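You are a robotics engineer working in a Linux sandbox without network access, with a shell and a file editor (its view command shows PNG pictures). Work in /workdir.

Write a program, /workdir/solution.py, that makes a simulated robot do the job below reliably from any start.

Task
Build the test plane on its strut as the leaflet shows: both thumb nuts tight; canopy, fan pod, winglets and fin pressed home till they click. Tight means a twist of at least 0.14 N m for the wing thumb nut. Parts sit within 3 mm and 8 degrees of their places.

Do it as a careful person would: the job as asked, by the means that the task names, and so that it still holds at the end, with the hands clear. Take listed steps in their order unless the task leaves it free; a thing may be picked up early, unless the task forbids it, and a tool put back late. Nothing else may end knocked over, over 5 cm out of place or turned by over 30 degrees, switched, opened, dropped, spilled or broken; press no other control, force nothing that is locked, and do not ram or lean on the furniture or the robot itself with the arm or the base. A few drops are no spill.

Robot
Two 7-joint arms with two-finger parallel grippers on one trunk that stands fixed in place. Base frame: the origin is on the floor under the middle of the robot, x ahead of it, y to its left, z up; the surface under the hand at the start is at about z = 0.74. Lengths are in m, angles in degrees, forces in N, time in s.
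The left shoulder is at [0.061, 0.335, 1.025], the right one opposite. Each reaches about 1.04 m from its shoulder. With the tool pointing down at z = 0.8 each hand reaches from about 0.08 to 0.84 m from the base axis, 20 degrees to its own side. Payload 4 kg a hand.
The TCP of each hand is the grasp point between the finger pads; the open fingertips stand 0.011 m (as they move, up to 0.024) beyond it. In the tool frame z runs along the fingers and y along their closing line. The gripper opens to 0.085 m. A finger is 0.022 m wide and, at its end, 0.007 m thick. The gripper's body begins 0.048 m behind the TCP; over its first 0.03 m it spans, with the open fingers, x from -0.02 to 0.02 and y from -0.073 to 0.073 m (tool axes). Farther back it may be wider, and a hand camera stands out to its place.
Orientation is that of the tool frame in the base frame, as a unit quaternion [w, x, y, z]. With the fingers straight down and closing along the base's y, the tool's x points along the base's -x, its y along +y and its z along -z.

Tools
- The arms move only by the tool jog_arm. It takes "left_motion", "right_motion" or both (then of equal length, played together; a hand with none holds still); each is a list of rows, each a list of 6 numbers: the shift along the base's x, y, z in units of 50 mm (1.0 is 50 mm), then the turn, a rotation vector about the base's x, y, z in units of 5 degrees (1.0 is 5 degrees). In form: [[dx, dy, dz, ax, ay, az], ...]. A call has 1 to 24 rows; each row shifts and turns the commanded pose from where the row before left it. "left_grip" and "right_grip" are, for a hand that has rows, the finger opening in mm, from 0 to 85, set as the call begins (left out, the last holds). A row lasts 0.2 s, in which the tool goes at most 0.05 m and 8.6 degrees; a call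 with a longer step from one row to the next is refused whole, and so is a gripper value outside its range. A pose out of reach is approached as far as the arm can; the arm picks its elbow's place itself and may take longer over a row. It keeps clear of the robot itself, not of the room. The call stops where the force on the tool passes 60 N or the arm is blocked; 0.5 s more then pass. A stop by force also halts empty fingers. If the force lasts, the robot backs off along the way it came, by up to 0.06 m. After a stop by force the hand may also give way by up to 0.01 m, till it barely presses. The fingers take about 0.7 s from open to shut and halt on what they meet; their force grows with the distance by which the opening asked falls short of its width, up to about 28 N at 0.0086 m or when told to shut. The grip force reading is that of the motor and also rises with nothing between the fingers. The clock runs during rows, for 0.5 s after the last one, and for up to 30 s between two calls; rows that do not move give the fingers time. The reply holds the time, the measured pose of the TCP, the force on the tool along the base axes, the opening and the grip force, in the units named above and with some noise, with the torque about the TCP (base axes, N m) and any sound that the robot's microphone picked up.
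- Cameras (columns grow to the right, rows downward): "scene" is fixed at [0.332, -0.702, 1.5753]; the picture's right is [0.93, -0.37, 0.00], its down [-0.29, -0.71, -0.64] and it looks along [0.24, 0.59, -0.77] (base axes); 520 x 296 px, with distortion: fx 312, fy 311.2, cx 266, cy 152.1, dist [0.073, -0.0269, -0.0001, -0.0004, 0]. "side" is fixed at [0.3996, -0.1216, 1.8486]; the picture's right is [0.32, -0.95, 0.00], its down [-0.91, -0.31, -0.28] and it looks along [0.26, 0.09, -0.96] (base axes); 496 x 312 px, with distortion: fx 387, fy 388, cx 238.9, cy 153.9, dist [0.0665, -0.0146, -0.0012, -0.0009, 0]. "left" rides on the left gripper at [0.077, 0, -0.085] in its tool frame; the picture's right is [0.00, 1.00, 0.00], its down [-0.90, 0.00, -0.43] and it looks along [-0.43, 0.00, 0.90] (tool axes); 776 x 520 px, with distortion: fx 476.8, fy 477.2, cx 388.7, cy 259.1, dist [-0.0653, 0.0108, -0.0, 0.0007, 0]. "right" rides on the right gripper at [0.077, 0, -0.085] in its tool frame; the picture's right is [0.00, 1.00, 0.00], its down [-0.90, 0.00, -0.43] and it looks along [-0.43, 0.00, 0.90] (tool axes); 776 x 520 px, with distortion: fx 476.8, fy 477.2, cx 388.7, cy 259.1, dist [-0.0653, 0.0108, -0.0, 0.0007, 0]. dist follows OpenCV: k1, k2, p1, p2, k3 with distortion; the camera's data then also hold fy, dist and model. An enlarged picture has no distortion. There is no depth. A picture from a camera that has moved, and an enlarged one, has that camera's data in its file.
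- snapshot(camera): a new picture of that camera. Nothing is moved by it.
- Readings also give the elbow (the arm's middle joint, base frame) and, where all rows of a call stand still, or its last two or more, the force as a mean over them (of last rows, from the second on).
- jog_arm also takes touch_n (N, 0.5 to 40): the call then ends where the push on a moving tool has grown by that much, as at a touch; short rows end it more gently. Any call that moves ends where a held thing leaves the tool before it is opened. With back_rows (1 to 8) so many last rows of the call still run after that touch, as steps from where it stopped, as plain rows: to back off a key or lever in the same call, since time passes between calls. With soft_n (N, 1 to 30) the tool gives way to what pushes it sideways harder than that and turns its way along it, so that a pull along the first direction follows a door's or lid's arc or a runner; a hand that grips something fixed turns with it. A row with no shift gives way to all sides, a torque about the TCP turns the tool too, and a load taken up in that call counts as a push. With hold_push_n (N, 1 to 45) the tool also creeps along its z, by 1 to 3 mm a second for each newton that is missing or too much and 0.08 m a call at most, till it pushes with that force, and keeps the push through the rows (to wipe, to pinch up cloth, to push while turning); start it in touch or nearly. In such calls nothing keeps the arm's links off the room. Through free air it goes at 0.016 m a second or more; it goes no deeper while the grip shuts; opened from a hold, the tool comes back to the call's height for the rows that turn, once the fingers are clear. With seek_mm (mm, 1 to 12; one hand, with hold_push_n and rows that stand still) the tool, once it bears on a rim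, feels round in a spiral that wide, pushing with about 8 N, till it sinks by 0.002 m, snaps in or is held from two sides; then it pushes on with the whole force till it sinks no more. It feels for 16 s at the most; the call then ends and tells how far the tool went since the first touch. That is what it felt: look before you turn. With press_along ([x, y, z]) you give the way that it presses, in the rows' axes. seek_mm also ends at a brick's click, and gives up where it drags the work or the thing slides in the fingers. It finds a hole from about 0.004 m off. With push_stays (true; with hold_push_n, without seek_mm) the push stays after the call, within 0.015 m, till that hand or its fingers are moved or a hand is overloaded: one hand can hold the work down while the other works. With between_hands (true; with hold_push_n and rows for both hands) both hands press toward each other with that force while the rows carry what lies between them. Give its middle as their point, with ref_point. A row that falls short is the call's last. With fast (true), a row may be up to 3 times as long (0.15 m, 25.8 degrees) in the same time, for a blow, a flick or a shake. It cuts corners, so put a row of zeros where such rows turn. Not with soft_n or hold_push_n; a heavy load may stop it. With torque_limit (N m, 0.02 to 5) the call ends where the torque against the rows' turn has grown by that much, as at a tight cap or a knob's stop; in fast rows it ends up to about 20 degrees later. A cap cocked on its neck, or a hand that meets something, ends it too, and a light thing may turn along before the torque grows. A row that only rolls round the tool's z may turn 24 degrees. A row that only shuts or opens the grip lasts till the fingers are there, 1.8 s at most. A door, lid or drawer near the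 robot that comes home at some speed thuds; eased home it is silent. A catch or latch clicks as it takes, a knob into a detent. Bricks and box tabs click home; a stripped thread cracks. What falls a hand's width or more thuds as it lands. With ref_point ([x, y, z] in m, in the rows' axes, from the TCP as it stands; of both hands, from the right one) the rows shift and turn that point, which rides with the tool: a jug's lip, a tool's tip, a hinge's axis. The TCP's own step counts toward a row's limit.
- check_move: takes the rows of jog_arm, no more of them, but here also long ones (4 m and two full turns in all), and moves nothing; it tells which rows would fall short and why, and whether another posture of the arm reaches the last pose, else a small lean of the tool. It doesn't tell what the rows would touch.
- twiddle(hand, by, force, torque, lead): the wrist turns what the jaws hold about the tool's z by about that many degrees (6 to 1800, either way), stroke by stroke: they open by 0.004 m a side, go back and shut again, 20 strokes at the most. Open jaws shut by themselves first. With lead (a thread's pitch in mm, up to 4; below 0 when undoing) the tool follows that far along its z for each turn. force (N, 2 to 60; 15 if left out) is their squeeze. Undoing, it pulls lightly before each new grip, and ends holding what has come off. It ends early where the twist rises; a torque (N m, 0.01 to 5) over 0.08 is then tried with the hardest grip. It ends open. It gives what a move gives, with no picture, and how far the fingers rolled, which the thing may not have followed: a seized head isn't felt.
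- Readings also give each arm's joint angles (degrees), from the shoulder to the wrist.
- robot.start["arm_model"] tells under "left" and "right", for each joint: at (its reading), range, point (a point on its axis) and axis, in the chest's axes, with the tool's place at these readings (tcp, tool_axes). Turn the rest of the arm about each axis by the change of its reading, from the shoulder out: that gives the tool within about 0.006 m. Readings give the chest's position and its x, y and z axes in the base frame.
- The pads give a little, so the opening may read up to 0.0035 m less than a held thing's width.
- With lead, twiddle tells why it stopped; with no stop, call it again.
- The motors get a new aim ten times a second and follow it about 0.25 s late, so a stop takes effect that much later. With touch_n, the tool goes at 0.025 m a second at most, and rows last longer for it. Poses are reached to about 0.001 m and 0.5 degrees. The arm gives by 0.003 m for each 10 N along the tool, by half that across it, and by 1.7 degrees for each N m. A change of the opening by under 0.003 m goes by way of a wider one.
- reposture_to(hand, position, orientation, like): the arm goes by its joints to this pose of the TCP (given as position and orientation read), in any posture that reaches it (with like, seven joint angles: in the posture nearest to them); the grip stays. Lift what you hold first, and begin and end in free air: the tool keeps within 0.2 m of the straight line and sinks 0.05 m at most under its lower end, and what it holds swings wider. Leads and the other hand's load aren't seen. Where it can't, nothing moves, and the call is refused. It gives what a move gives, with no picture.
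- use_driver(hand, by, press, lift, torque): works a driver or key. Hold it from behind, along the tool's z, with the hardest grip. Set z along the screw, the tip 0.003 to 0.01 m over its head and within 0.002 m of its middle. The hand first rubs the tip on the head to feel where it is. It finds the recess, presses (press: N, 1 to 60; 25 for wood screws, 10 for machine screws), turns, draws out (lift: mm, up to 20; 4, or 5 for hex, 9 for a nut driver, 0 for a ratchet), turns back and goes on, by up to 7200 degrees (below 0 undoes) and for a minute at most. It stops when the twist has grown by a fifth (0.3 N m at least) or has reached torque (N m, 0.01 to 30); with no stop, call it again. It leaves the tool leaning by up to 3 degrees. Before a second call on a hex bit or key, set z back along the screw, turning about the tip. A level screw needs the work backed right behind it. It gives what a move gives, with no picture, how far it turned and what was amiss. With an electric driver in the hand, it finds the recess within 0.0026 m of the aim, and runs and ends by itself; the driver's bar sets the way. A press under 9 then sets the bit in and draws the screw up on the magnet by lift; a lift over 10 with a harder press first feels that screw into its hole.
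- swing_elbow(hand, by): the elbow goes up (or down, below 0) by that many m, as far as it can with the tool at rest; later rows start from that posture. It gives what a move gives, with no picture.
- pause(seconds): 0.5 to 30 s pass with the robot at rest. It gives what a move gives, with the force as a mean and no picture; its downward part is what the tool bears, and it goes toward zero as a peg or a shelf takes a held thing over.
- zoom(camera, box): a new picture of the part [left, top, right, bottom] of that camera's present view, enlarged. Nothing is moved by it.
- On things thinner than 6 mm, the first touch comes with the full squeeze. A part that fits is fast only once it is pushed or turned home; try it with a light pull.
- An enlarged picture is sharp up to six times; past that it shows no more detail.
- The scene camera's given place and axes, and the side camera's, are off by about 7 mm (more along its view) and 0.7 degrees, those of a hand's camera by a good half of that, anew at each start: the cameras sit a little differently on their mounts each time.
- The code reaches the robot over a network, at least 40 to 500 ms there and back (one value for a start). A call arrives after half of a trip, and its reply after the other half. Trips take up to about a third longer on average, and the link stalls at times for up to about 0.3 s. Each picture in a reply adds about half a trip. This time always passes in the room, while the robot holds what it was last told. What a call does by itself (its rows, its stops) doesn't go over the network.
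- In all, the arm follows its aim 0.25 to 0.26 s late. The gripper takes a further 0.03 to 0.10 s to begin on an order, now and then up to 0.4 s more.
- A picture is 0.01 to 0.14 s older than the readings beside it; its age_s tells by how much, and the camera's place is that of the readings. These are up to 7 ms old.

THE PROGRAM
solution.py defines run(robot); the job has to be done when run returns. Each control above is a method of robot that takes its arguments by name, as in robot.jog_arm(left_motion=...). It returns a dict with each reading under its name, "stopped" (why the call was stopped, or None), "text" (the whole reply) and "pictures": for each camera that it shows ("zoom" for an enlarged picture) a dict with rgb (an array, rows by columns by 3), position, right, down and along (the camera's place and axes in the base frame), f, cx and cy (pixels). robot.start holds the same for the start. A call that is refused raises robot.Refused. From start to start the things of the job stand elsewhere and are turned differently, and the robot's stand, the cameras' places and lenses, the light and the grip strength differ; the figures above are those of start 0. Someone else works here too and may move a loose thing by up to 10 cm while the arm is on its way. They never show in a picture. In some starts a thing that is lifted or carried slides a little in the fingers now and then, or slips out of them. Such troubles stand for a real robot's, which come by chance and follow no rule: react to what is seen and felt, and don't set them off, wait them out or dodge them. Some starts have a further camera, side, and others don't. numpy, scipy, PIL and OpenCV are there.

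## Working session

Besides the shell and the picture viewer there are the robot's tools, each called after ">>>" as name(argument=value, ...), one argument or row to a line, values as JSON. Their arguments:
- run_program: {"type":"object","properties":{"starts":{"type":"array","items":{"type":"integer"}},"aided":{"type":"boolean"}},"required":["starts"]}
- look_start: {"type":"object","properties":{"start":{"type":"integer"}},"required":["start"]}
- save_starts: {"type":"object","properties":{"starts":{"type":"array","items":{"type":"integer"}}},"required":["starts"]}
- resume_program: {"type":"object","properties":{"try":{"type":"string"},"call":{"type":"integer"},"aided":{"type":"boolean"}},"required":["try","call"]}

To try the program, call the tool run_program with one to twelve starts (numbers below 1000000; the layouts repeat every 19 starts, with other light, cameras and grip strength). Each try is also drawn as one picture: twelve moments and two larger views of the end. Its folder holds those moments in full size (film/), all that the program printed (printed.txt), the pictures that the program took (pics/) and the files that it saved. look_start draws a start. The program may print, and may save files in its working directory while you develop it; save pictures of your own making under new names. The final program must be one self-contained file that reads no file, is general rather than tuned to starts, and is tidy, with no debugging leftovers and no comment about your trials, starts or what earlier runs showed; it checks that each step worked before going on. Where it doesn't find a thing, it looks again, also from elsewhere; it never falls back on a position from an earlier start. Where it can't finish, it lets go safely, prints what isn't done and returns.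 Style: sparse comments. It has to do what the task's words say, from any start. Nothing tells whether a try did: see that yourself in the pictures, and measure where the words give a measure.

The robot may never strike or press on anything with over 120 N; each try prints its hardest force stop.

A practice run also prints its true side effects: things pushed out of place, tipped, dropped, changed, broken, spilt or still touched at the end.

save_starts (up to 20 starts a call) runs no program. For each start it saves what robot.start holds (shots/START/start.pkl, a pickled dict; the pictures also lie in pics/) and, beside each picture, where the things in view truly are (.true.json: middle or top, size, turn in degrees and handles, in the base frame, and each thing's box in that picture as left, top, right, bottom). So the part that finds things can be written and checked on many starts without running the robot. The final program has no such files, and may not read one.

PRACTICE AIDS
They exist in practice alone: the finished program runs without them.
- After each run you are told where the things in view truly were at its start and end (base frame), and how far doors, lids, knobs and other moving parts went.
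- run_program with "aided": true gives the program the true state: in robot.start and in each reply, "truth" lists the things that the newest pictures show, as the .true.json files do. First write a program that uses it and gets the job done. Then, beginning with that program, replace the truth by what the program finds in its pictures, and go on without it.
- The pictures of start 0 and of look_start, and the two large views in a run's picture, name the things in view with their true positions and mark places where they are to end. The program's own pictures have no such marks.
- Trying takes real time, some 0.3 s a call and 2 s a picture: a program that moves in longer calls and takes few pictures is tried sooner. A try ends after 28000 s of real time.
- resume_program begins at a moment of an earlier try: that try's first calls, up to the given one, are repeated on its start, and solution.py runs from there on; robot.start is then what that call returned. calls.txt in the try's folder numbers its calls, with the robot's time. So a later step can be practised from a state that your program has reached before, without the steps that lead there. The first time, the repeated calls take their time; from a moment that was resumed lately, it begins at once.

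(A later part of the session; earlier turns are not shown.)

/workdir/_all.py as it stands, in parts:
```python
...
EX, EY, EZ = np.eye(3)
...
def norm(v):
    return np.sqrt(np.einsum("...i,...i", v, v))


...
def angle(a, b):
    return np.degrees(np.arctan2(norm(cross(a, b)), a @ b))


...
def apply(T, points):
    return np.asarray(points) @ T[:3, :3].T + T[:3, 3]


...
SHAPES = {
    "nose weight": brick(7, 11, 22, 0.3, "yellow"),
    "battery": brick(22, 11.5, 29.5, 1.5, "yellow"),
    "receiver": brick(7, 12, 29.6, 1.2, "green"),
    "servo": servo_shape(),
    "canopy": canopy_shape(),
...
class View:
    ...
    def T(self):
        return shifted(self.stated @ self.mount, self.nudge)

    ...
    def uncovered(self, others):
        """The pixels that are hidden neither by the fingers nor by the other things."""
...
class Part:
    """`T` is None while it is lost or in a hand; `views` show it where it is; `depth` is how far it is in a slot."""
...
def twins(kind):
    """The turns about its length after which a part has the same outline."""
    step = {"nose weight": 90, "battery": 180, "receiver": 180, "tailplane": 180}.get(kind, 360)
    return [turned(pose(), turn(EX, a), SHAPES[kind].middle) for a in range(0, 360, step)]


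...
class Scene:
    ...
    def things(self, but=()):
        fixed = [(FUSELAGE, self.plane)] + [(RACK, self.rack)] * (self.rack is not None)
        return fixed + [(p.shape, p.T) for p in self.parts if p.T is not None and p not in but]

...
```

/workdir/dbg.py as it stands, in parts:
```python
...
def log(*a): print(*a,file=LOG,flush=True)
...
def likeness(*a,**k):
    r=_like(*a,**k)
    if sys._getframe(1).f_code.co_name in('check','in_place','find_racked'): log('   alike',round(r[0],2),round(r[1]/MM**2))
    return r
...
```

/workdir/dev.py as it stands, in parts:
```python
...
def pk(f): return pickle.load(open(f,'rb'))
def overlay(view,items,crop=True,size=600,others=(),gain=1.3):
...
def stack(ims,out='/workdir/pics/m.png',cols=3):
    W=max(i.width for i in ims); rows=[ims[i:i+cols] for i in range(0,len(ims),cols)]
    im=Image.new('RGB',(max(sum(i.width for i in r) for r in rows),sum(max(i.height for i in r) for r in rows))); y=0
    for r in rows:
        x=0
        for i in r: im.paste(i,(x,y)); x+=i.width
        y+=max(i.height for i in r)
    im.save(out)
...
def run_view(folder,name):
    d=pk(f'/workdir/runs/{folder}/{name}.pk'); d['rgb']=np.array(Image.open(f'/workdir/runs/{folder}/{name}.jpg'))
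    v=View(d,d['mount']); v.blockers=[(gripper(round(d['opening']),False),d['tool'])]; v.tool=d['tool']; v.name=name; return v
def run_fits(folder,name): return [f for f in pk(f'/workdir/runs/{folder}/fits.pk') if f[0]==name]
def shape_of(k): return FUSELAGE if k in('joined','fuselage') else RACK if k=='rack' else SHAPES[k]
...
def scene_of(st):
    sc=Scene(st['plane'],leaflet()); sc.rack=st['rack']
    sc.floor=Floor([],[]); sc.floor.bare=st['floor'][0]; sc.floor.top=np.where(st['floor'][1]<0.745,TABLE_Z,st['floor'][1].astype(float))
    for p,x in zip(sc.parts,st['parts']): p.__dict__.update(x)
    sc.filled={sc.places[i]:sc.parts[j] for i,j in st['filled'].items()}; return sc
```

```bash
cd /workdir && cat > q1.py <<'EOF'
from dev import *
PAL=np.zeros((256,3),np.uint8); PAL[:9]=[(60,130,120),(255,255,255),(0,0,0),(200,160,110),(20,30,160),(0,200,0),(255,0,0),(255,140,0),(255,255,0)]
def both(folder,n,size=520):
    v=run_view(folder,n); return [Image.fromarray(v.rgb).resize((size,size*520//776)),Image.fromarray(PAL[v.colours]).resize((size,size*520//776),Image.NEAREST)]
if __name__=='__main__':
    ims=[]
    for a in sys.argv[1:]:
        s,n=a.split(':'); folder=glob.glob(f'runs/{s}')[0][5:]; ims+=both(folder,'v'+n,460)
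    stack(ims,cols=4)
EOF
grep -n 'sightings\|guesses' runs/025_start28/log.txt | sed -n '5,12p;24,30p' | cut -c1-220;  grep -n 'sightings receiver' runs/025_start28/log.txt | head -4 | cut -c1-220; python3 q1.py 025_start22:497 025_start28:$(grep -m1 'sightings nose' runs/025_start28/log.txt | grep -o "v[0-9]*" | head -1 | cut -c2-) 025_start28:$(grep -m1 'sightings receiver' runs/025_start28/log.txt | grep -o "v[0-9]*" | head -1 | cut -c2-) 025_start28:$(grep 'sightings battery' runs/025_start28/log.txt | sed -n 2p | grep -o "v[0-9]*" | head -1 | cut -c2-)
```

```text
101:  sightings winglet ['v067', 'v069'] [[630.0, -141.0, 773.0]] true ([0.63, -0.139, 0.77], -90.0, 0)
102:  guesses [ 630. -141.  773.] [0.87, 0.83, 0.79, 0.76, 0.71] 1.2s
134:  sightings nose weight ['v088', 'v092'] [] true ([0.286, -0.189, 0.751], -1.0, 0)
140:  sightings nose weight ['v088', 'v092', 'v097'] [] true ([0.286, -0.189, 0.751], -1.0, 0)
143:  sightings nose weight ['v088', 'v092', 'v097', 'v099'] [] true ([0.286, -0.189, 0.751], -1.0, 0)
146:  sightings nose weight ['v092', 'v097', 'v099', 'v101'] [] true ([0.286, -0.189, 0.751], -1.0, 0)
150:  sightings nose weight ['v097', 'v099', 'v101', 'v104'] [] true ([0.286, -0.189, 0.751], -1.0, 0)
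153:  sightings nose weight ['v099', 'v101', 'v104', 'v106'] [] true ([0.286, -0.189, 0.751], -1.0, 0)
204:  sightings nose weight ['v135', 'v139', 'v142', 'v145'] [] true ([0.286, -0.189, 0.751], -1.0, 0)
208:  sightings nose weight ['v139', 'v142', 'v145', 'v148'] [] true ([0.286, -0.189, 0.751], -1.0, 0)
213:  sightings nose weight ['v142', 'v145', 'v148', 'v152'] [] true ([0.286, -0.189, 0.751], -1.0, 0)
216:  sightings nose weight ['v145', 'v148', 'v152', 'v154'] [] true ([0.286, -0.189, 0.751], -1.0, 0)
220:  sightings nose weight ['v148', 'v152', 'v154', 'v157'] [] true ([0.286, -0.189, 0.751], -1.0, 0)
223:  sightings nose weight ['v152', 'v154', 'v157', 'v159'] [] true ([0.286, -0.189, 0.751], -1.0, 0)
248:  sightings battery ['v171', 'v174'] [[726.0, 77.0, 759.0]] true ([0.726, 0.076, 0.755], -111.0, 0)
449:  sightings receiver ['v316', 'v319'] [] true ([0.399, -0.225, 0.747], 57.0, 90)
455:  sightings receiver ['v316', 'v319', 'v324'] [] true ([0.399, -0.225, 0.747], 57.0, 90)
459:  sightings receiver ['v316', 'v319', 'v324', 'v327'] [] true ([0.399, -0.225, 0.747], 57.0, 90)
462:  sightings receiver ['v319', 'v324', 'v327', 'v329'] [] true ([0.399, -0.225, 0.747], 57.0, 90)Traceback (most recent call last):
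  File "/workdir/q1.py", line 8, in <module>
    s,n=a.split(':'); folder=glob.glob(f'runs/{s}')[0][5:]; ims+=both(folder,'v'+n,460)
                                                                 ~~~~^^^^^^^^^^^^^^^^^^
  File "/workdir/q1.py", line 4, in both
    v=run_view(folder,n); return [Image.fromarray(v.rgb).resize((size,size*520//776)),Image.fromarray(PAL[v.colours]).resize((size,size*520//776),Image.NEAREST)]
  File "/workdir/dev.py", line 97, in run_view
    d=pk(f'/workdir/runs/{folder}/{name}.pk'); d['rgb']=np.array(Image.open(f'/workdir/runs/{folder}/{name}.jpg'))
  File "/workdir/dev.py", line 10, in pk
    def pk(f): return pickle.load(open(f,'rb'))
                                  ~~~~^^^^^^^^
FileNotFoundError: [Errno 2] No such file or directory: '/workdir/runs/025_start28/v.pk'
```

View /workdir/pics/m.png

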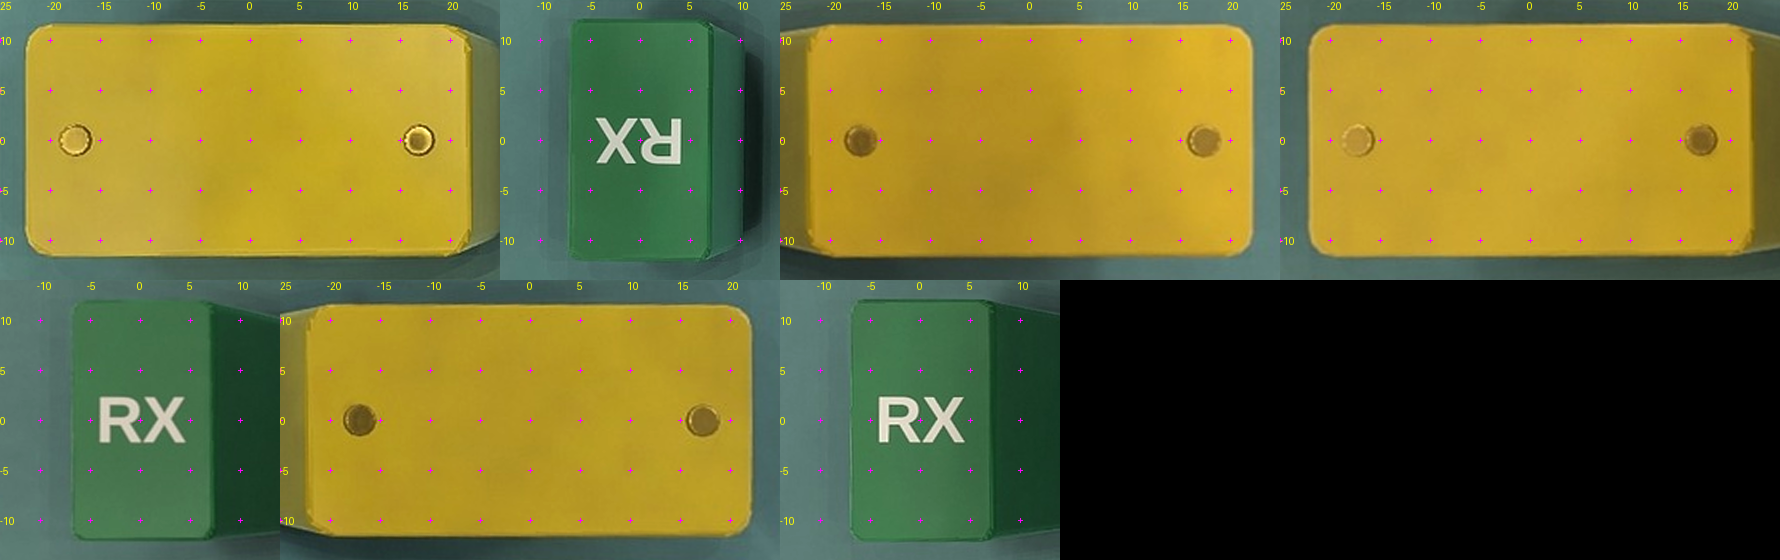

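```bash
cd /workdir && grep 'sightings battery' runs/025_start28/log.txt | sed -n 2,3p | cut -c1-250; python3 q1.py 025_start22:497 025_start28:088 025_start28:316 025_start28:$(grep 'sightings battery' runs/025_start28/log.txt | sed -n 2p | grep -o "v[0-9][0-9]*" | head -1 | cut -c2-)
```

```text
  sightings battery ['v195', 'v199'] [[604.0, 225.0, 831.0]] true ([0.622, 0.233, 0.837], 75.0, 47)
  sightings battery ['v195', 'v199', 'v204'] [[604.0, 225.0, 831.0]] true ([0.622, 0.233, 0.837], 75.0, 47)
```

View /workdir/pics/m.png

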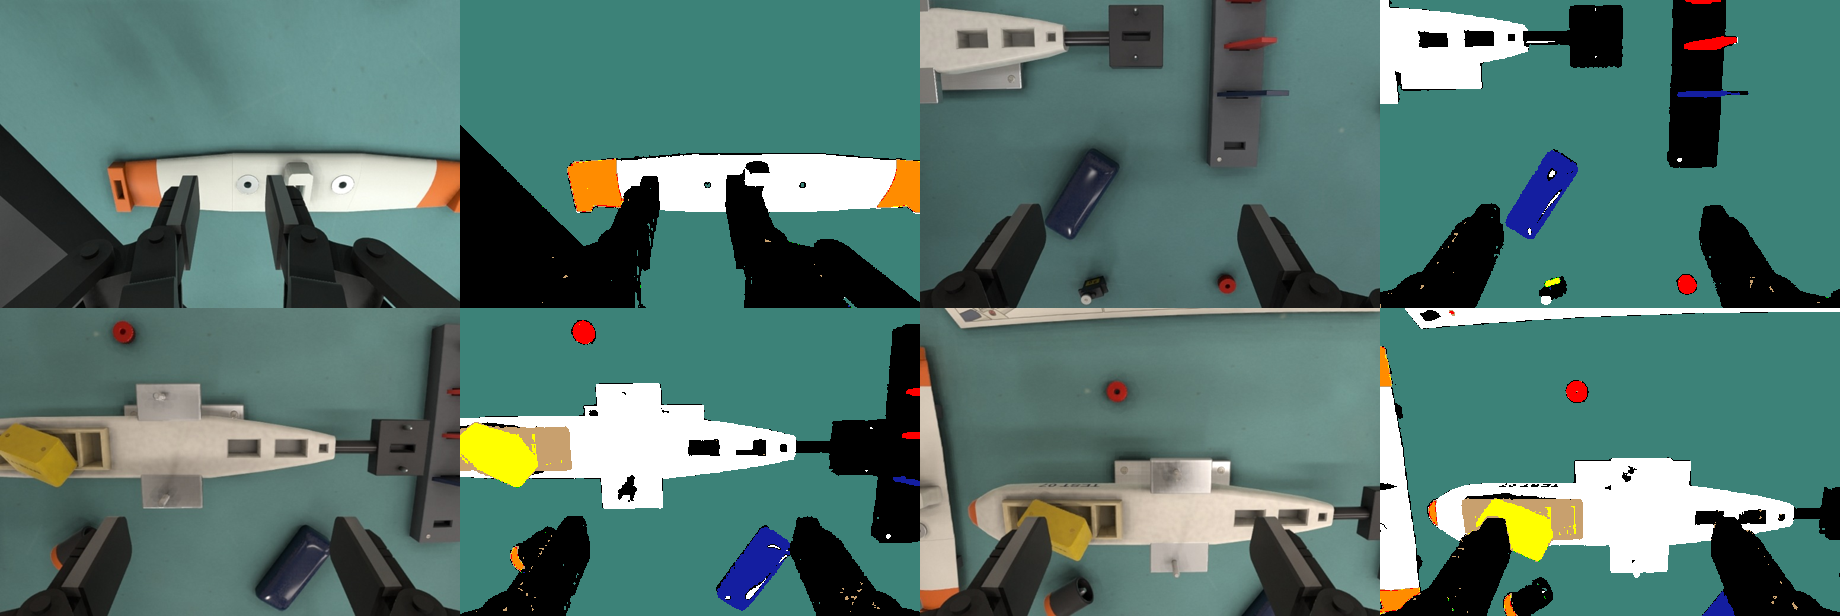

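```bash
cd /workdir; cat > q2.py <<'EOF'
from dev import *
folder='025_start22'; v=run_view(folder,'v497'); f=run_fits(folder,'v497')[-1]
st=pk(f'runs/{folder}/state494.pk'); sc=scene_of(st); part=sc.parts[0]
free=v.uncovered(sc.things([part])); print(free.mean(),likeness([(v,free)],part.shape,f[3]))
logs=np.log(cv2.GaussianBlur(v.rgb.astype(np.float32),(0,0),0.6)+8)
teal=(logs[...,1]-logs[...,0]>0.15)&(np.abs(logs[...,1]-logs[...,2])<0.22); print(teal.mean(),np.exp(np.median(logs[teal],0)))
print(v.rgb[310,400],v.rgb[310,230])
EOF
ls runs/025_start22/state49*; python3 q2.py; sed -n '752,790p' runs/025_start22/log.txt | cut -c1-150
```

```text
runs/025_start22/state494.pk
runs/025_start22/state497.pk
0.7329420177581789 (np.float64(0.0009505942273868305), np.float64(0.015385833813101407))
0.6520246111673917 [109.9384  152.93756 148.69458]
[207 212 205] [217 125  78]
   fit check thumb nut score 0.86 n56 moved [ 1.1 -0.9  0. ] [ 0.  0. -0.]
   alike 0.87 372
-- state 494
== MOVE wing left mount w18 sqTrue tilt 0/0 cost 0.0 from [361.1  82.9 740.2] [60. -0.  0.] to [624.4  -5.9 820. ] [89.9  0.   0. ]
#495 t1331 jog_ l motion=14 grip=32.0 -> [360.9  80.  969.1] tilt0 F [-0.1, 0.5, 1.0] w32.4 J [ 12. -96.]
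#496 t1334 jog_ l motion=6 -> [362.5  79.6 844.9] tilt0 F [0.5, 0.6, -0.8] w32.4 J [ 10. -92.]
#497 picture v497 zoom
   fit check wing score 0.46 n2347 moved [0.1 0.  0.3] [ 0.1 -0.4 -0. ]
   fit check wing score 0.45 n2347 moved [-0.  -0.   0.2] [ 0. -0.  0.]
   alike 0.0 15386
!! TROUBLE the wing has moved
!! step the wing has moved
-- state 497
#498 t1338 jog_ l motion=12 grip=85.0 -> [361.8  78.6 969.9] tilt15 F [1.5, -0.1, 0.1] w85.0 J [  2. -57.]
#499 t1339 jog_ l motion=3 -> [360.4  78.4 932.8] tilt15 F [0.4, -0.7, 0.3] w85.0 J [  2. -60.]
#500 picture v500 wide
#501 t1344 jog_ l motion=14 grip=85.0 -> [359.7 129.4 970.5] tilt0 F [0.1, -0.8, -0.1] w85.0 J [  16. -119.]
#502 t1345 jog_ l motion=3 -> [359.  129.1 926.4] tilt0 F [-0.1, -0.4, 0.4] w85.0 J [  18. -116.]
#503 picture v503 wide
  recognise wing 2 () {} [383.8  18.1 740.5] [59.3 -0.   0. ] 5.3s
  sightings wing ['v500', 'v503'] [] true ([0.383, 0.015, 0.752], -121.0, 0)
#504 t1355 jog_ l motion=6 grip=85.0 -> [415.3  67.7 969.6] tilt5 F [-0.9, -1.5, 0.0] w85.0 J [ 12. -85.]
#505 t1357 jog_ l motion=3 -> [413.5  67.3 924.3] tilt5 F [0.5, 0.1, 0.4] w85.0 J [ 11. -84.]
#506 picture v506 zoom
#507 t1363 jog_ l motion=24 grip=85.0 -> [352.3 -35.9 970.1] tilt5 F [0.5, -0.2, 0.4] w85.0 J [-28.  45.]
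#508 t1364 jog_ l motion=1 grip=85.0 -> [349.7 -40.6 969.5] tilt5 F [0.1, -0.1, -0.1] w85.0 J [-29.  51.]
#509 t1367 repo l  -> [349.8 -40.2 970. ] tilt5 F [0.0, -0.8, 0.0] w85.0 J [-2. 63.]
#510 t1368 jog_ l motion=3 -> [350.  -39.3 925.5] tilt5 F [-0.7, -1.4, -0.6] w85.0 J [-2. 62.]
#511 picture v511 zoom
   fit either_end wing score 0.67 n1614 moved [ 0.3 -0.2 -0.1] [ 0.1 -0.3 -0. ]
   fit either_end wing score 0.66 n1614 moved [-0.   0.   0.2] [ 0. -0.  0.]
   fit either_end wing score 0.45 n1616 moved [ 0.   0.1 -0.1] [-0.   3.8  0.1]
   fit either_end wing score 0.42 n1614 moved [ 0.1 -0.   0.2] [-0.   0.   0.3]
== MOVE wing left mount w18 sqTrue tilt 0/0 cost 0.1 from [384.   18.2 740.2] [59.3 -0.   0. ] to [624.4  -5.9 820. ] [89.9  0.   0. ]
#512 t1375 jog_ l motion=24 grip=32.0 -> [380.5  12.6 969.8] tilt0 F [0.5, -0.3, -0.1] w31.4 J [ 36. -80.]
#513 t1376 jog_ l motion=1 grip=32.0 -> [382.1  15.5 969.9] tilt0 F [0.5, 0.2, 0.1] w31.4 J [ 40. -87.]
#514 t1379 repo l  -> [382.9  15.6 970.3] tilt0 F [-0.4, -0.2, -0.3] w31.4 J [   2. -103.]
#515 t1381 jog_ l motion=6 -> [383.1  15.1 847.7] tilt0 F [0.6, 0.0, 0.0] w31.4 J [   2. -102.]
#516 picture v516 zoom
```

```bash
cd /workdir && cat > bench.py <<'EOF'
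from dev import *
TN={'battery':'flight battery','servo':'tail servo','wing':'main wing','fin':'tail fin','thumb nut':'wing thumb nut'}
def cases(pat='025_*'):
    for f in sorted(glob.glob(f'runs/{pat}/ident*.pk'),key=lambda f:(f.split('/')[1],int(f.split('ident')[1][:-3]))):
        folder=f.split('/')[1]; n=int(f.split('ident')[1][:-3]); d=pk(f)
        ts=[t for v in d['views'] for t in pk(f'runs/{folder}/{v}.pk')['truth'] or [] if t['name']==TN.get(d['kind'],d['kind'])]
        c=apply(d['guesses'][0],SHAPES[d['kind']].middle)
        t=min(ts,key=lambda t:norm(np.array(t['centre'])-c)) if ts else None
        d['true']=t if t and norm(np.array(t['centre'])-c)<0.04 else None
        yield folder,n,d
def setup(folder,n,d):
    states=sorted(int(s.split('state')[1][:-3]) for s in glob.glob(f'runs/{folder}/state*.pk')); s=max(x for x in states if x<n)
    sc=scene_of(pk(f'runs/{folder}/state{s:03d}.pk')); part=sc.parts[d['index']]; part.T=None
    things=[(shape_of(k),T) for k,T in d['things']]; sc.things=lambda but=():things
    names=sorted(int(p.split('/v')[-1][:-3]) for p in glob.glob(f'runs/{folder}/v*.pk')); first=int(d['views'][0][1:])
    wide=[v for v in (run_view(folder,f'v{k:03d}') for k in names if s<k<first and k>first-60) if v.dist.any()][-4:]
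    return sc,part,wide,[run_view(folder,v) for v in d['views']]
def verdict(part,T,t):
    if T is None: return 'none' if t is None else 'MISSED'
    if t is None: return 'FALSE'
    e=norm((apply(T,part.shape.middle)-t['centre'])[:2])*1000; a=angle(T[:3,2],EZ); da=min(abs(angle((T@w)[:3,2],EZ)-t['tilt']) for w in twins(part.kind))
    return f"{'ok' if e<2.6 and da<6 else 'WRONG'} e{e:.1f} da{da:.0f}"
if __name__=='__main__':
    for folder,n,d in cases():
        part=Part(d['kind']); print(folder[-2:],n,d['kind'],d['true'] and (d['true']['centre'],d['true']['tilt']),verdict(part,d['T'],d['true']))
EOF
python3 bench.py | grep -v ' ok ' ; python3 bench.py | grep -c ' ok '; python3 - <<'EOF'
from dev import *
d=pk('runs/025_start22/v516.pk'); print(d['truth'][0])
EOF
```

```text
22 108 nose weight ([0.636, -0.145, 0.747], 90) WRONG e3.2 da9
22 124 nose weight ([0.636, -0.145, 0.747], 90) WRONG e2.7 da12
22 257 receiver ([0.484, -0.225, 0.747], 90) WRONG e0.8 da8
22 553 thumb nut ([0.346, 0.062, 0.748], 43) WRONG e1.0 da13
22 587 thumb nut ([0.608, -0.172, 0.831], 0) WRONG e5.0 da82
22 833 fan pod None none
22 842 fan pod None none
22 858 fan pod None none
22 867 fan pod None none
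22 887 fan pod None none
22 899 fan pod None none
28 53 fin None FALSE
28 233 battery ([0.622, 0.233, 0.837], 47) MISSED
28 246 battery ([0.622, 0.233, 0.837], 47) MISSED
28 257 battery ([0.622, 0.233, 0.837], 47) MISSED
28 270 battery ([0.622, 0.233, 0.837], 47) MISSED
28 414 servo None FALSE
28 539 canopy ([0.393, 0.079, 0.752], 180) MISSED
28 551 canopy ([0.393, 0.079, 0.752], 180) MISSED
28 586 canopy ([0.393, 0.079, 0.752], 180) WRONG e9.6 da8
28 604 canopy ([0.393, 0.079, 0.752], 180) WRONG e0.6 da8
28 829 thumb nut ([0.468, -0.018, 0.746], 0) WRONG e1.3 da54
28 913 thumb nut ([0.598, 0.14, 0.836], 0) WRONG e1.5 da53
28 1346 fin None none
28 1356 fin None none
28 1368 fin None none
28 1378 fin None none
28 1388 fin None none
28 1399 fin None none
28 1422 fin ([0.585, -0.137, 0.779], 0) WRONG e5.4 da118
34
{'name': 'nose weight', 'centre': [0.636, -0.145, 0.747], 'size': [0.014, 0.022, 0.022], 'yaw': 83.0, 'tilt': 90, 'foot_top_z': [0.74, 0.754]}
```

```bash
cd /workdir && cat > q3.py <<'EOF'
from bench import *
want=[tuple(a.split(':')) for a in sys.argv[1:]]; ims=[]
for folder,n,d in cases():
    if (folder[-2:],str(n)) in want:
        sc,part,wide,close=setup(folder,n,d); T=d['T'] if d['T'] is not None else d['guesses'][0]
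        for v in close: ims.append(overlay(v,[(part.shape,T)],False,380))
stack(ims,cols=4)
EOF
python3 q3.py 22:108 22:257 22:587 28:829 28:233 28:414 28:539 28:604
```

```text
(no output)
```

View /workdir/pics/m.png

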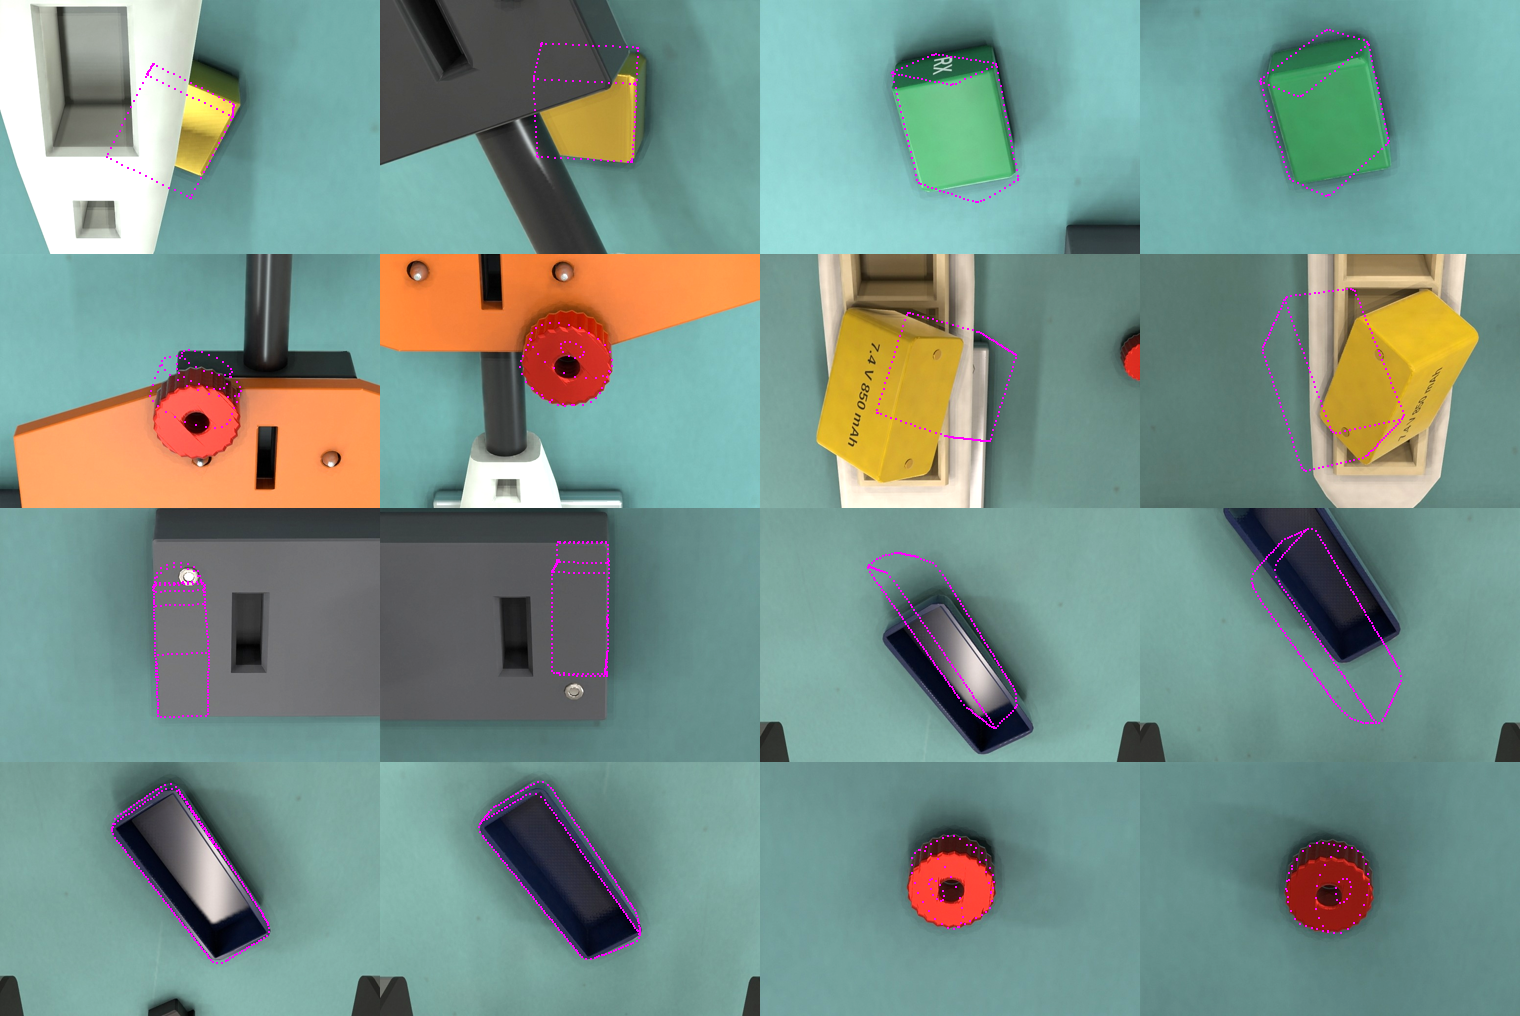

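```bash
cd /workdir && wc -l src/*.py && cat src/a_geometry.py src/b_shapes.py
```

```text
   224 src/a_geometry.py
   135 src/b_shapes.py
   239 src/c_vision.py
   217 src/d_hand.py
   337 src/e_scene.py
   373 src/f_plan.py
   465 src/g_build.py
  1990 total
"""Builds the test plane on its strut, step by step as the leaflet shows."""
import collections
import functools
import itertools

import cv2
import numpy as np
from scipy.spatial import ConvexHull
from scipy.spatial.transform import Rotation

MM, TABLE_Z = 0.001, 0.74
EX, EY, EZ = np.eye(3)
UPRIGHT = np.diag([1.0, -1.0, -1.0])


# ---------------------------------------------------------------- geometry

def cross(a, b):
    return np.array([a[1] * b[2] - a[2] * b[1], a[2] * b[0] - a[0] * b[2], a[0] * b[1] - a[1] * b[0]])


def turn(axis, degrees):
    return cv2.Rodrigues(np.radians(degrees) * np.asarray(axis, float))[0]


def rotvec(R):
    return Rotation.from_matrix(R).as_rotvec(degrees=True)


def norm(v):
    return np.sqrt(np.einsum("...i,...i", v, v))


def unit(v):
    return v / (norm(v)[..., None] + 1e-12)


def angle(a, b):
    return np.degrees(np.arctan2(norm(cross(a, b)), a @ b))


def swing(a, b):
    """The least turn that takes direction a to b."""
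    axis = cross(a, b)
    return turn(unit(axis if norm(axis) > 1e-9 else cross(a, EY + 0.01)), angle(a, b))


def heading(v):
    return np.degrees(np.arctan2(v[1], v[0]))


def within(points, low, high):
    inside = (points > low) & (points < high)
    return inside[:, 0] & inside[:, 1] & inside[:, 2]


def pose(p=(0, 0, 0), R=None):
    T = np.eye(4)
    T[:3, 3] = p
    if R is not None:
        T[:3, :3] = R
    return T


def inv(T):
    return pose(-T[:3, :3].T @ T[:3, 3], T[:3, :3].T)


def apply(T, points):
    return np.asarray(points) @ T[:3, :3].T + T[:3, 3]


def shifted(T, shift):
    return pose(shift) @ T


def turned(T, R, centre):
    return pose(centre, R) @ shifted(T, -centre)


def apart(A, B):
    """Distance and angle between two poses."""
    return norm(A[:3, 3] - B[:3, 3]), norm(rotvec(A[:3, :3] @ B[:3, :3].T))


class Solid:
    """The convex hull of points given in mm."""

    def __init__(self, points, colour="dark", edges=True):
        points = np.asarray(points, float) * MM
        self.hull = ConvexHull(points)
        self.corners = points[self.hull.vertices]
        self.planes = self.hull.equations[np.unique(self.hull.equations.round(5), axis=0, return_index=True)[1]]
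        self.colour, self.has_edges = colour, edges

    def edges(self):
        hull = self.hull
        for i, (face, others) in enumerate(zip(hull.simplices, hull.neighbors)):
            for k, j in enumerate(others):
                n1, n2 = hull.equations[i, :3], hull.equations[j, :3]
                if i < j and n1 @ n2 < 0.99999:
                    a, b = hull.points[np.delete(face, k)]
                    yield a, b, n1, n2, n1 @ n2 < 0.6

    def skin(self, gap):
        points = []
        for face in self.hull.points[self.hull.simplices]:
            sides = norm(face - np.roll(face, 1, 0))
            a, b, c = np.roll(face, 2 - sides.argmin(), 0)
            u, v = np.meshgrid(*(np.linspace(0, 1, int(1.5 * side / gap) + 2) for side in (sides.max(), sides.min())))
            points.append(a + np.outer(u, b - a) + np.outer(u * v, c - b))
        return np.vstack(points)


def box(x, y, z, colour="dark", edges=True):
    spans = [(-s, s) if np.isscalar(s) else s for s in (x, y, z)]
    return Solid(list(itertools.product(*spans)), colour, edges)


def ring(x, y, z, r, n=20):
    a = np.linspace(0, 2 * np.pi, n, endpoint=False)
    return np.c_[x + r * np.cos(a), y + r * np.sin(a), np.full(n, z)]


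def rod(x, y, rings, colour="dark", edges=True, n=20):
    return Solid(np.vstack([ring(x, y, z, r, n) for z, r in rings]), colour, edges)


def oblong(x, y, z, half_x, half_y, corner=0.0):
    if not corner:
        return np.array([[x + i * half_x, y + j * half_y, z] for i, j in ((1, 1), (-1, 1), (-1, -1), (1, -1))])
    points = []
    for k, centre in enumerate(oblong(x, y, z, half_x - corner, half_y - corner)):
        a = np.radians(90 * k + np.arange(0, 91, 30))
        points.append(centre + corner * np.c_[np.cos(a), np.sin(a), 0 * a])
    return np.vstack(points)


class Shape:
    """Convex solids, and marks: closed outlines that face along a normal."""

    def __init__(self, solids, marks=(), gap=1.5):
        self.solids = solids
        lines = [e for s in solids if s.has_edges for e in s.edges()]
        for outline, normal in marks:
            outline = np.asarray(outline) * MM
            lines += [(a, b, normal, normal, True) for a, b in zip(outline, np.roll(outline, 1, 0))]
        rows = []
        for a, b, n1, n2, sharp in lines:
            n = max(1, int(norm(b - a) / (gap * MM)))
            at = a + np.outer((np.arange(n) + 0.5) / n, b - a)
            rows.append(np.c_[at, np.tile(np.r_[unit(b - a), n1, n2, sharp], (n, 1))])
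        rows = np.vstack(rows) if rows else np.zeros((0, 13))
        self.at, self.along, self.n1, self.n2 = (rows[:, i:i + 3] for i in (0, 3, 6, 9))
        self.sharp = rows[:, 12] > 0
        self.corners = np.vstack([s.corners for s in solids])
        self.middle = (self.corners.min(0) + self.corners.max(0)) / 2
        self.radius = norm(self.corners - self.middle).max()
        self.colour = max(solids, key=lambda solid: solid.hull.volume).colour
        self.centres = np.array([(s.corners.min(0) + s.corners.max(0)) / 2 for s in solids])
        self.radii = np.array([norm(s.corners - c).max() for s, c in zip(solids, self.centres)])

    def skin(self):
        gap = 3 * MM
        points = np.vstack([self.corners] + [s.skin(gap) for s in self.solids])
        return points[np.unique(np.floor(points / gap) @ [1, 1e3, 1e6], return_index=True)[1]]

    def sample(self):
        return np.vstack([self.corners, self.skin[::len(self.skin) // 1500 + 1]])

    def size(self):
        """The mean area of its outline."""
        return ConvexHull(self.corners).area / 4

    def pieces(self):
        return [Shape([solid]) for solid in self.solids]

    def resting(self, up, yaw, point):
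        """The pose in which it lies on the table with its middle over the point."""
        R = turn(EZ, yaw) @ swing(up, EZ)
        return pose(np.r_[(point - R @ self.middle)[:2], TABLE_Z - (self.corners @ up).min()], R)

    def landed(self, T, up):
        """The pose after it has settled on the table from T, with `up` upwards."""
        T = turned(T, swing(T[:3, :3] @ up, EZ), apply(T, self.middle))
        return shifted(T, EZ * (TABLE_Z - apply(T, self.corners)[:, 2].min()))

    def hides(self, points, eye, grow=-0.3 * MM):
        """Which of the points are hidden from the eye (all in the shape's own frame)."""
        hidden = np.zeros(len(points), bool)
        way = eye - points
        to = self.centres[:, None] - points
        nearest = np.clip((to * way).sum(2) / (way ** 2).sum(1), 0, 1)
        passing = norm(nearest[..., None] * way - to) < self.radii[:, None] + abs(grow)
        for i in np.flatnonzero(passing.any(1)):
            solid, near = self.solids[i], np.flatnonzero(passing[i] & ~hidden)
            height = points[near] @ solid.planes[:, :3].T + solid.planes[:, 3] - grow
            rate = way[near] @ solid.planes[:, :3].T
            t = -height / np.where(np.abs(rate) < 1e-12, 1e-12, rate)
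            enter = np.where(rate < 0, t, 0).max(1)
            leave = np.where(rate >= 0, t, 1).min(1)
            hidden[near] |= np.maximum(enter, 0) < leave
        return hidden

    def seen_edges(self, eye):
        way = unit(eye - self.at)
        f1, f2 = (self.n1 * way).sum(1), (self.n2 * way).sum(1)
        keep = np.flatnonzero((f1 * f2 < 0) | (self.sharp & (f1 > 0.05) & (f2 > 0.05)))
        return keep[~self.hides(self.at[keep], eye)]


def joined(things, origin):
    """Several shapes at their poses as one, in the frame `origin`."""
    things = [(shape, inv(origin) @ T) for shape, T in things]
    whole = Shape([Solid(apply(T, s.corners) / MM, s.colour, False) for shape, T in things for s in shape.solids])
    whole.at = np.vstack([apply(T, shape.at) for shape, T in things])
    whole.along, whole.n1, whole.n2 = (np.vstack([getattr(shape, name) @ T[:3, :3].T for shape, T in things])
                                       for name in ("along", "n1", "n2"))
    whole.sharp = np.concatenate([shape.sharp for shape, _ in things])
    return whole


# ------------------------------------------------- the kit, in mm, x forward

def blade(outline, half, colour, edges=True):
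    return Solid([(x, s * half, z) for x, z in outline for s in (1, -1)], colour, edges)


def tube(x0, x1, z, r, colour, edges=True):
    return Solid([(x, a, z + b) for a, b, _ in ring(0, 0, 0, r, 24) for x in (x0, x1)], colour, edges)


def brick(half_x, half_y, height, corner, colour):
    return Shape([Solid(np.vstack([oblong(0, 0, z, half_x, half_y, corner) for z in (0, height)]), colour)])


def fuselage_shape():
    def rib(x, half, top, depth):
        return [(x, s * half * w, top - depth * d) for s in (1, -1) for w, d in ((0.8, 0), (1, 0.3), (1, 0.7), (0.6, 1))]

    body = (rib(-128, 9.5, 0, 15) + rib(-90, 17, 0, 26) + rib(-35, 24, 0, 36) + rib(138, 24, 0, 36)
            + rib(154, 20.5, -2, 31) + rib(166, 12, -6, 22))
    solids = [Solid(body, "white", False), Solid(rib(166, 12, -6, 22) + rib(177, 2, -15, 4), "orange", False),
              tube(-161, -128, -7, 5, "dark", False), box((-200.6, -160.9), 21.9, (-13.5, 0), "dark"),
              box((46.2, 139.9), 15.9, (0, 5.3), "wood"), box(60.2, 34.5, (-80, -74), "white", False),
              box(20, 7, (-74, -30), "white", False)]
    for s in (1, -1):
        solids += [box(24, sorted((s * 20.9, s * 48.1)), (-6, 0.01), "white"),
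                   rod(STUD_X, s * STUD_Y, [(0, 2), (21, 2)], "white", False, 8),
                   rod(TAIL_X, s * 16, [(0, 2), (4, 2), (8, 0.8)], "white", False, 8)]
    holes = [(-56.35, 0, 0, 12, 6.1), (-92.4, 0, 0, 12, 6.1), (-117.5, 0, 0, 3, 3), (58.8, 0, 5.3, 7.35, 12.3),
             (93.05, 0, 5.3, 22.5, 11.8), (127.35, 0, 5.3, 7.3, 11.3), (TAIL_X, 0, 0, 10, 2.2)]
    return Shape(solids, [(oblong(*h), EZ) for h in holes], 2)


def wing_shape():
    def rib(y, front, back, thick):
        foil = (0, .3), (.03, 0), (1, 0), (1, .08), (.7, .6), (.45, .93), (.3, 1), (.15, .88), (.05, .62)
        return [(front + (back - front) * u, y, thick * v) for u, v in foil]

    root, band, tip = (25.1, -33.2, 7.9), (19.4, -28.6, 7.5), (17.3, -26.9, 7.3)
    solids = [Solid(rib(50, *root) + rib(-50, *root) + rib(112, *band) + rib(-112, *band), "white"),
              Solid(np.r_[oblong(-2.2, 0, 22.6, 20, 9, 3), oblong(-2.2, 0, 2, 21, 9.5, 3)], "white")]
    marks = [(oblong(-2.1, 0, 22.6, 10, 2.8), EZ)]
    for s in (1, -1):
        solids += [Solid(rib(s * 112, *band) + rib(s * 135.2, *tip), "orange"),
                   box((-25.9, 16), sorted((s * 135.2, s * 147.2)), (0, 10.7), "orange")]
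        marks += [(oblong(-4.1, s * 141.2, 10.7, 8.9, 2.6), EZ), (ring(0, s * STUD_Y, 9.2, 8.7), EZ),
                  (ring(0, s * STUD_Y, 9.2, 3, 12), EZ)]
    return Shape(solids, marks, 2)


def tailplane_shape():
    outline = (20.2, 22.1), (6.1, 62.3), (-18.1, 62.3), (-20.2, 22.1)
    plate = Solid([(x, s * y, z) for x, y in outline for s in (1, -1) for z in (0, 4.5)], "orange")
    return Shape([plate], [(oblong(0, 0, 4.5, 9.3, 2.2), EZ)] + [(ring(0, y, 4.5, 2.3, 12), EZ) for y in (16, -16)])


def canopy_shape():
    front = (0, 50.4, 18.8), (8, 50.4, 18.8), (15.5, 47.4, 18.4), (20.4, 40.6, 16.3), (23, 30, 7)
    rear = (0, 50.4, 18.8), (16, 49.5, 18.8), (20.4, 44.7, 16.3), (23, 37, 7)
    levels = [oblong(s * x / 2, 0, z, x / 2, y, 5.4) for s, end in ((1, front), (-1, rear)) for z, x, y in end]
    return Shape([Solid(np.vstack(levels), "navy")])


def servo_shape():
    ears = [box(x, 5.9, (15, 17.1), "dark") for x in ((-16, -11.4), (11.4, 16))]
    labels = [box(8, y, (4, 11), "yellow", False) for y in ((-5.9, -5.8), (5.8, 5.9))]
    return Shape(ears + labels + [box(11.4, 5.9, (0, 22.4), "dark"), rod(5.5, 0, [(22.4, 5.7), (28, 5.7)], "dark"),
                         rod(5.5, 0, [(28, 5.7), (29.5, 5.7)], "white")], gap=1)


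def rack_shape():
    return Shape([box(24, (-152, 72), (0, 17), "dark")], [(oblong(0, 50.3, 17, 10, 3.5), EZ)], 2)


STUD_X, STUD_Y, TAIL_X = 3.8, 38.0, -180.75
DECK_HEIGHT, THREAD_PITCH = 80 * MM, 0.8 * MM
FUSELAGE, RACK = fuselage_shape(), rack_shape()
SHAPES = {
    "nose weight": brick(7, 11, 22, 0.3, "yellow"),
    "battery": brick(22, 11.5, 29.5, 1.5, "yellow"),
    "receiver": brick(7, 12, 29.6, 1.2, "green"),
    "servo": servo_shape(),
    "canopy": canopy_shape(),
    "tailplane": tailplane_shape(),
    "wing": wing_shape(),
    "thumb nut": Shape([rod(0, 0, [(3.5, 9.85), (11.6, 9.85)], "red", n=24), rod(0, 0, [(0, 6.2), (3.5, 6.2)], "red")],
                       [(ring(0, 0, 11.6, 2.9, 12), EZ)]),
    "winglet": Shape([blade([(-16, 6.3), (16, 6.3), (-7.8, 38.1), (-21.1, 38.1)], 2, "red"),
                      box(8, 2, (0, 6.3), "red")], gap=1),
    "fan pod": Shape([tube(-20, 14, 31, 15, "dark"), tube(14, 21.1, 31, 15.4, "orange"),
                      box(13.7, 4.5, (10.4, 17), "dark"), box(9, 2.4, (0, 10.4), "dark")]),
    "aerial": Shape([rod(0, 0, [(9.6, 4.9), (24.5, 4.9), (29.3, 3.3)], "dark"),
                     rod(0, 0, [(29.3, 3.3), (54, 2.9), (56, 1.8)], "dark"),
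                     rod(0, 0, [(0, 2.4), (9.6, 2.4)], "yellow")], gap=1),
    "fin": Shape([blade([(-20, 12.4), (20, 12.4), (-6, 68.5), (-24, 68.5)], 2, "navy"),
                  box(9, 2, (0, 12.4), "navy")], gap=1),
}
# Only these marks tell the top of a brick from its bottom.
LABELS = {"battery": Shape([box(1, 1, 1, edges=False)], [(ring(x, 0, 29.5, 1.55, 12), EZ) for x in (17.2, -17.2)]),
          "receiver": Shape([box(1, 1, 1, edges=False)], [(oblong(0, 0, 29.6, 2.5, 1.3), EZ)], 0.5)}


# ---------------------------------------------------------------- the hand

CAMERA_IN_TOOL = pose([0.0768, 0, -0.0843], turn(EY, -25.42) @ turn(EZ, 90))


def tip_beyond(opening):
    """How far the fingertips stand beyond the TCP (mm) at this opening (mm)."""
    return np.sqrt(57.15 ** 2 - (opening / 2 - 6) ** 2) - 32.4


@functools.cache
def gripper(opening, whole=True):
    """The fingers in the tool frame, with or without the wrist and camera behind them."""
    w, tip = opening / 2, tip_beyond(opening)
    elbow = 68 + w * 0.12, -62 - w * 0.55

    def link(half, *outline):
        return [Solid([(x, s * y, z) for y, z in outline for x in (half, -half)], edges=False) for s in (1, -1)]

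    pad = [(x * a, u, tip - h) for a, h in ((7, 0), (9.8, 1.2), (11, 4), (11, 37.5)) for x in (1, -1) for u in (0, 6.7)]
    solids = [Solid([(x, s * (w + u), z) for x, u, z in pad], edges=False) for s in (1, -1)]
    solids += link(13, (w + 6, tip - 6), (w + 12, tip - 6), (w + 14, tip - 12), (w + 14, tip - 40), (w + 6, tip - 40))
    solids += link(18, (w, tip - 38), (w + 14, tip - 38), (w + 32, tip - 45), (w + 33, tip - 56), elbow,
                   (elbow[0] - 6, elbow[1] - 10), (30, -100), (5, -85), (w - 1, tip - 50))
    if whole:
        camera = [(x, y, z) for x, z in ((63, -95), (89, -81), (100, -104), (73, -116), (38, -126), (38, -114))
                  for y in (21, -21)]
        solids += [box(19.5, 32, (-100, -49), edges=False), rod(0, 0, [(-98, 39), (-310, 44)], edges=False, n=12),
                   Solid(camera, edges=False), box((-57, 82), 47, (-168, -140), edges=False),
                   box((-56, -35), 20, (-120, -78), edges=False)]
    return Shape(solids)
```

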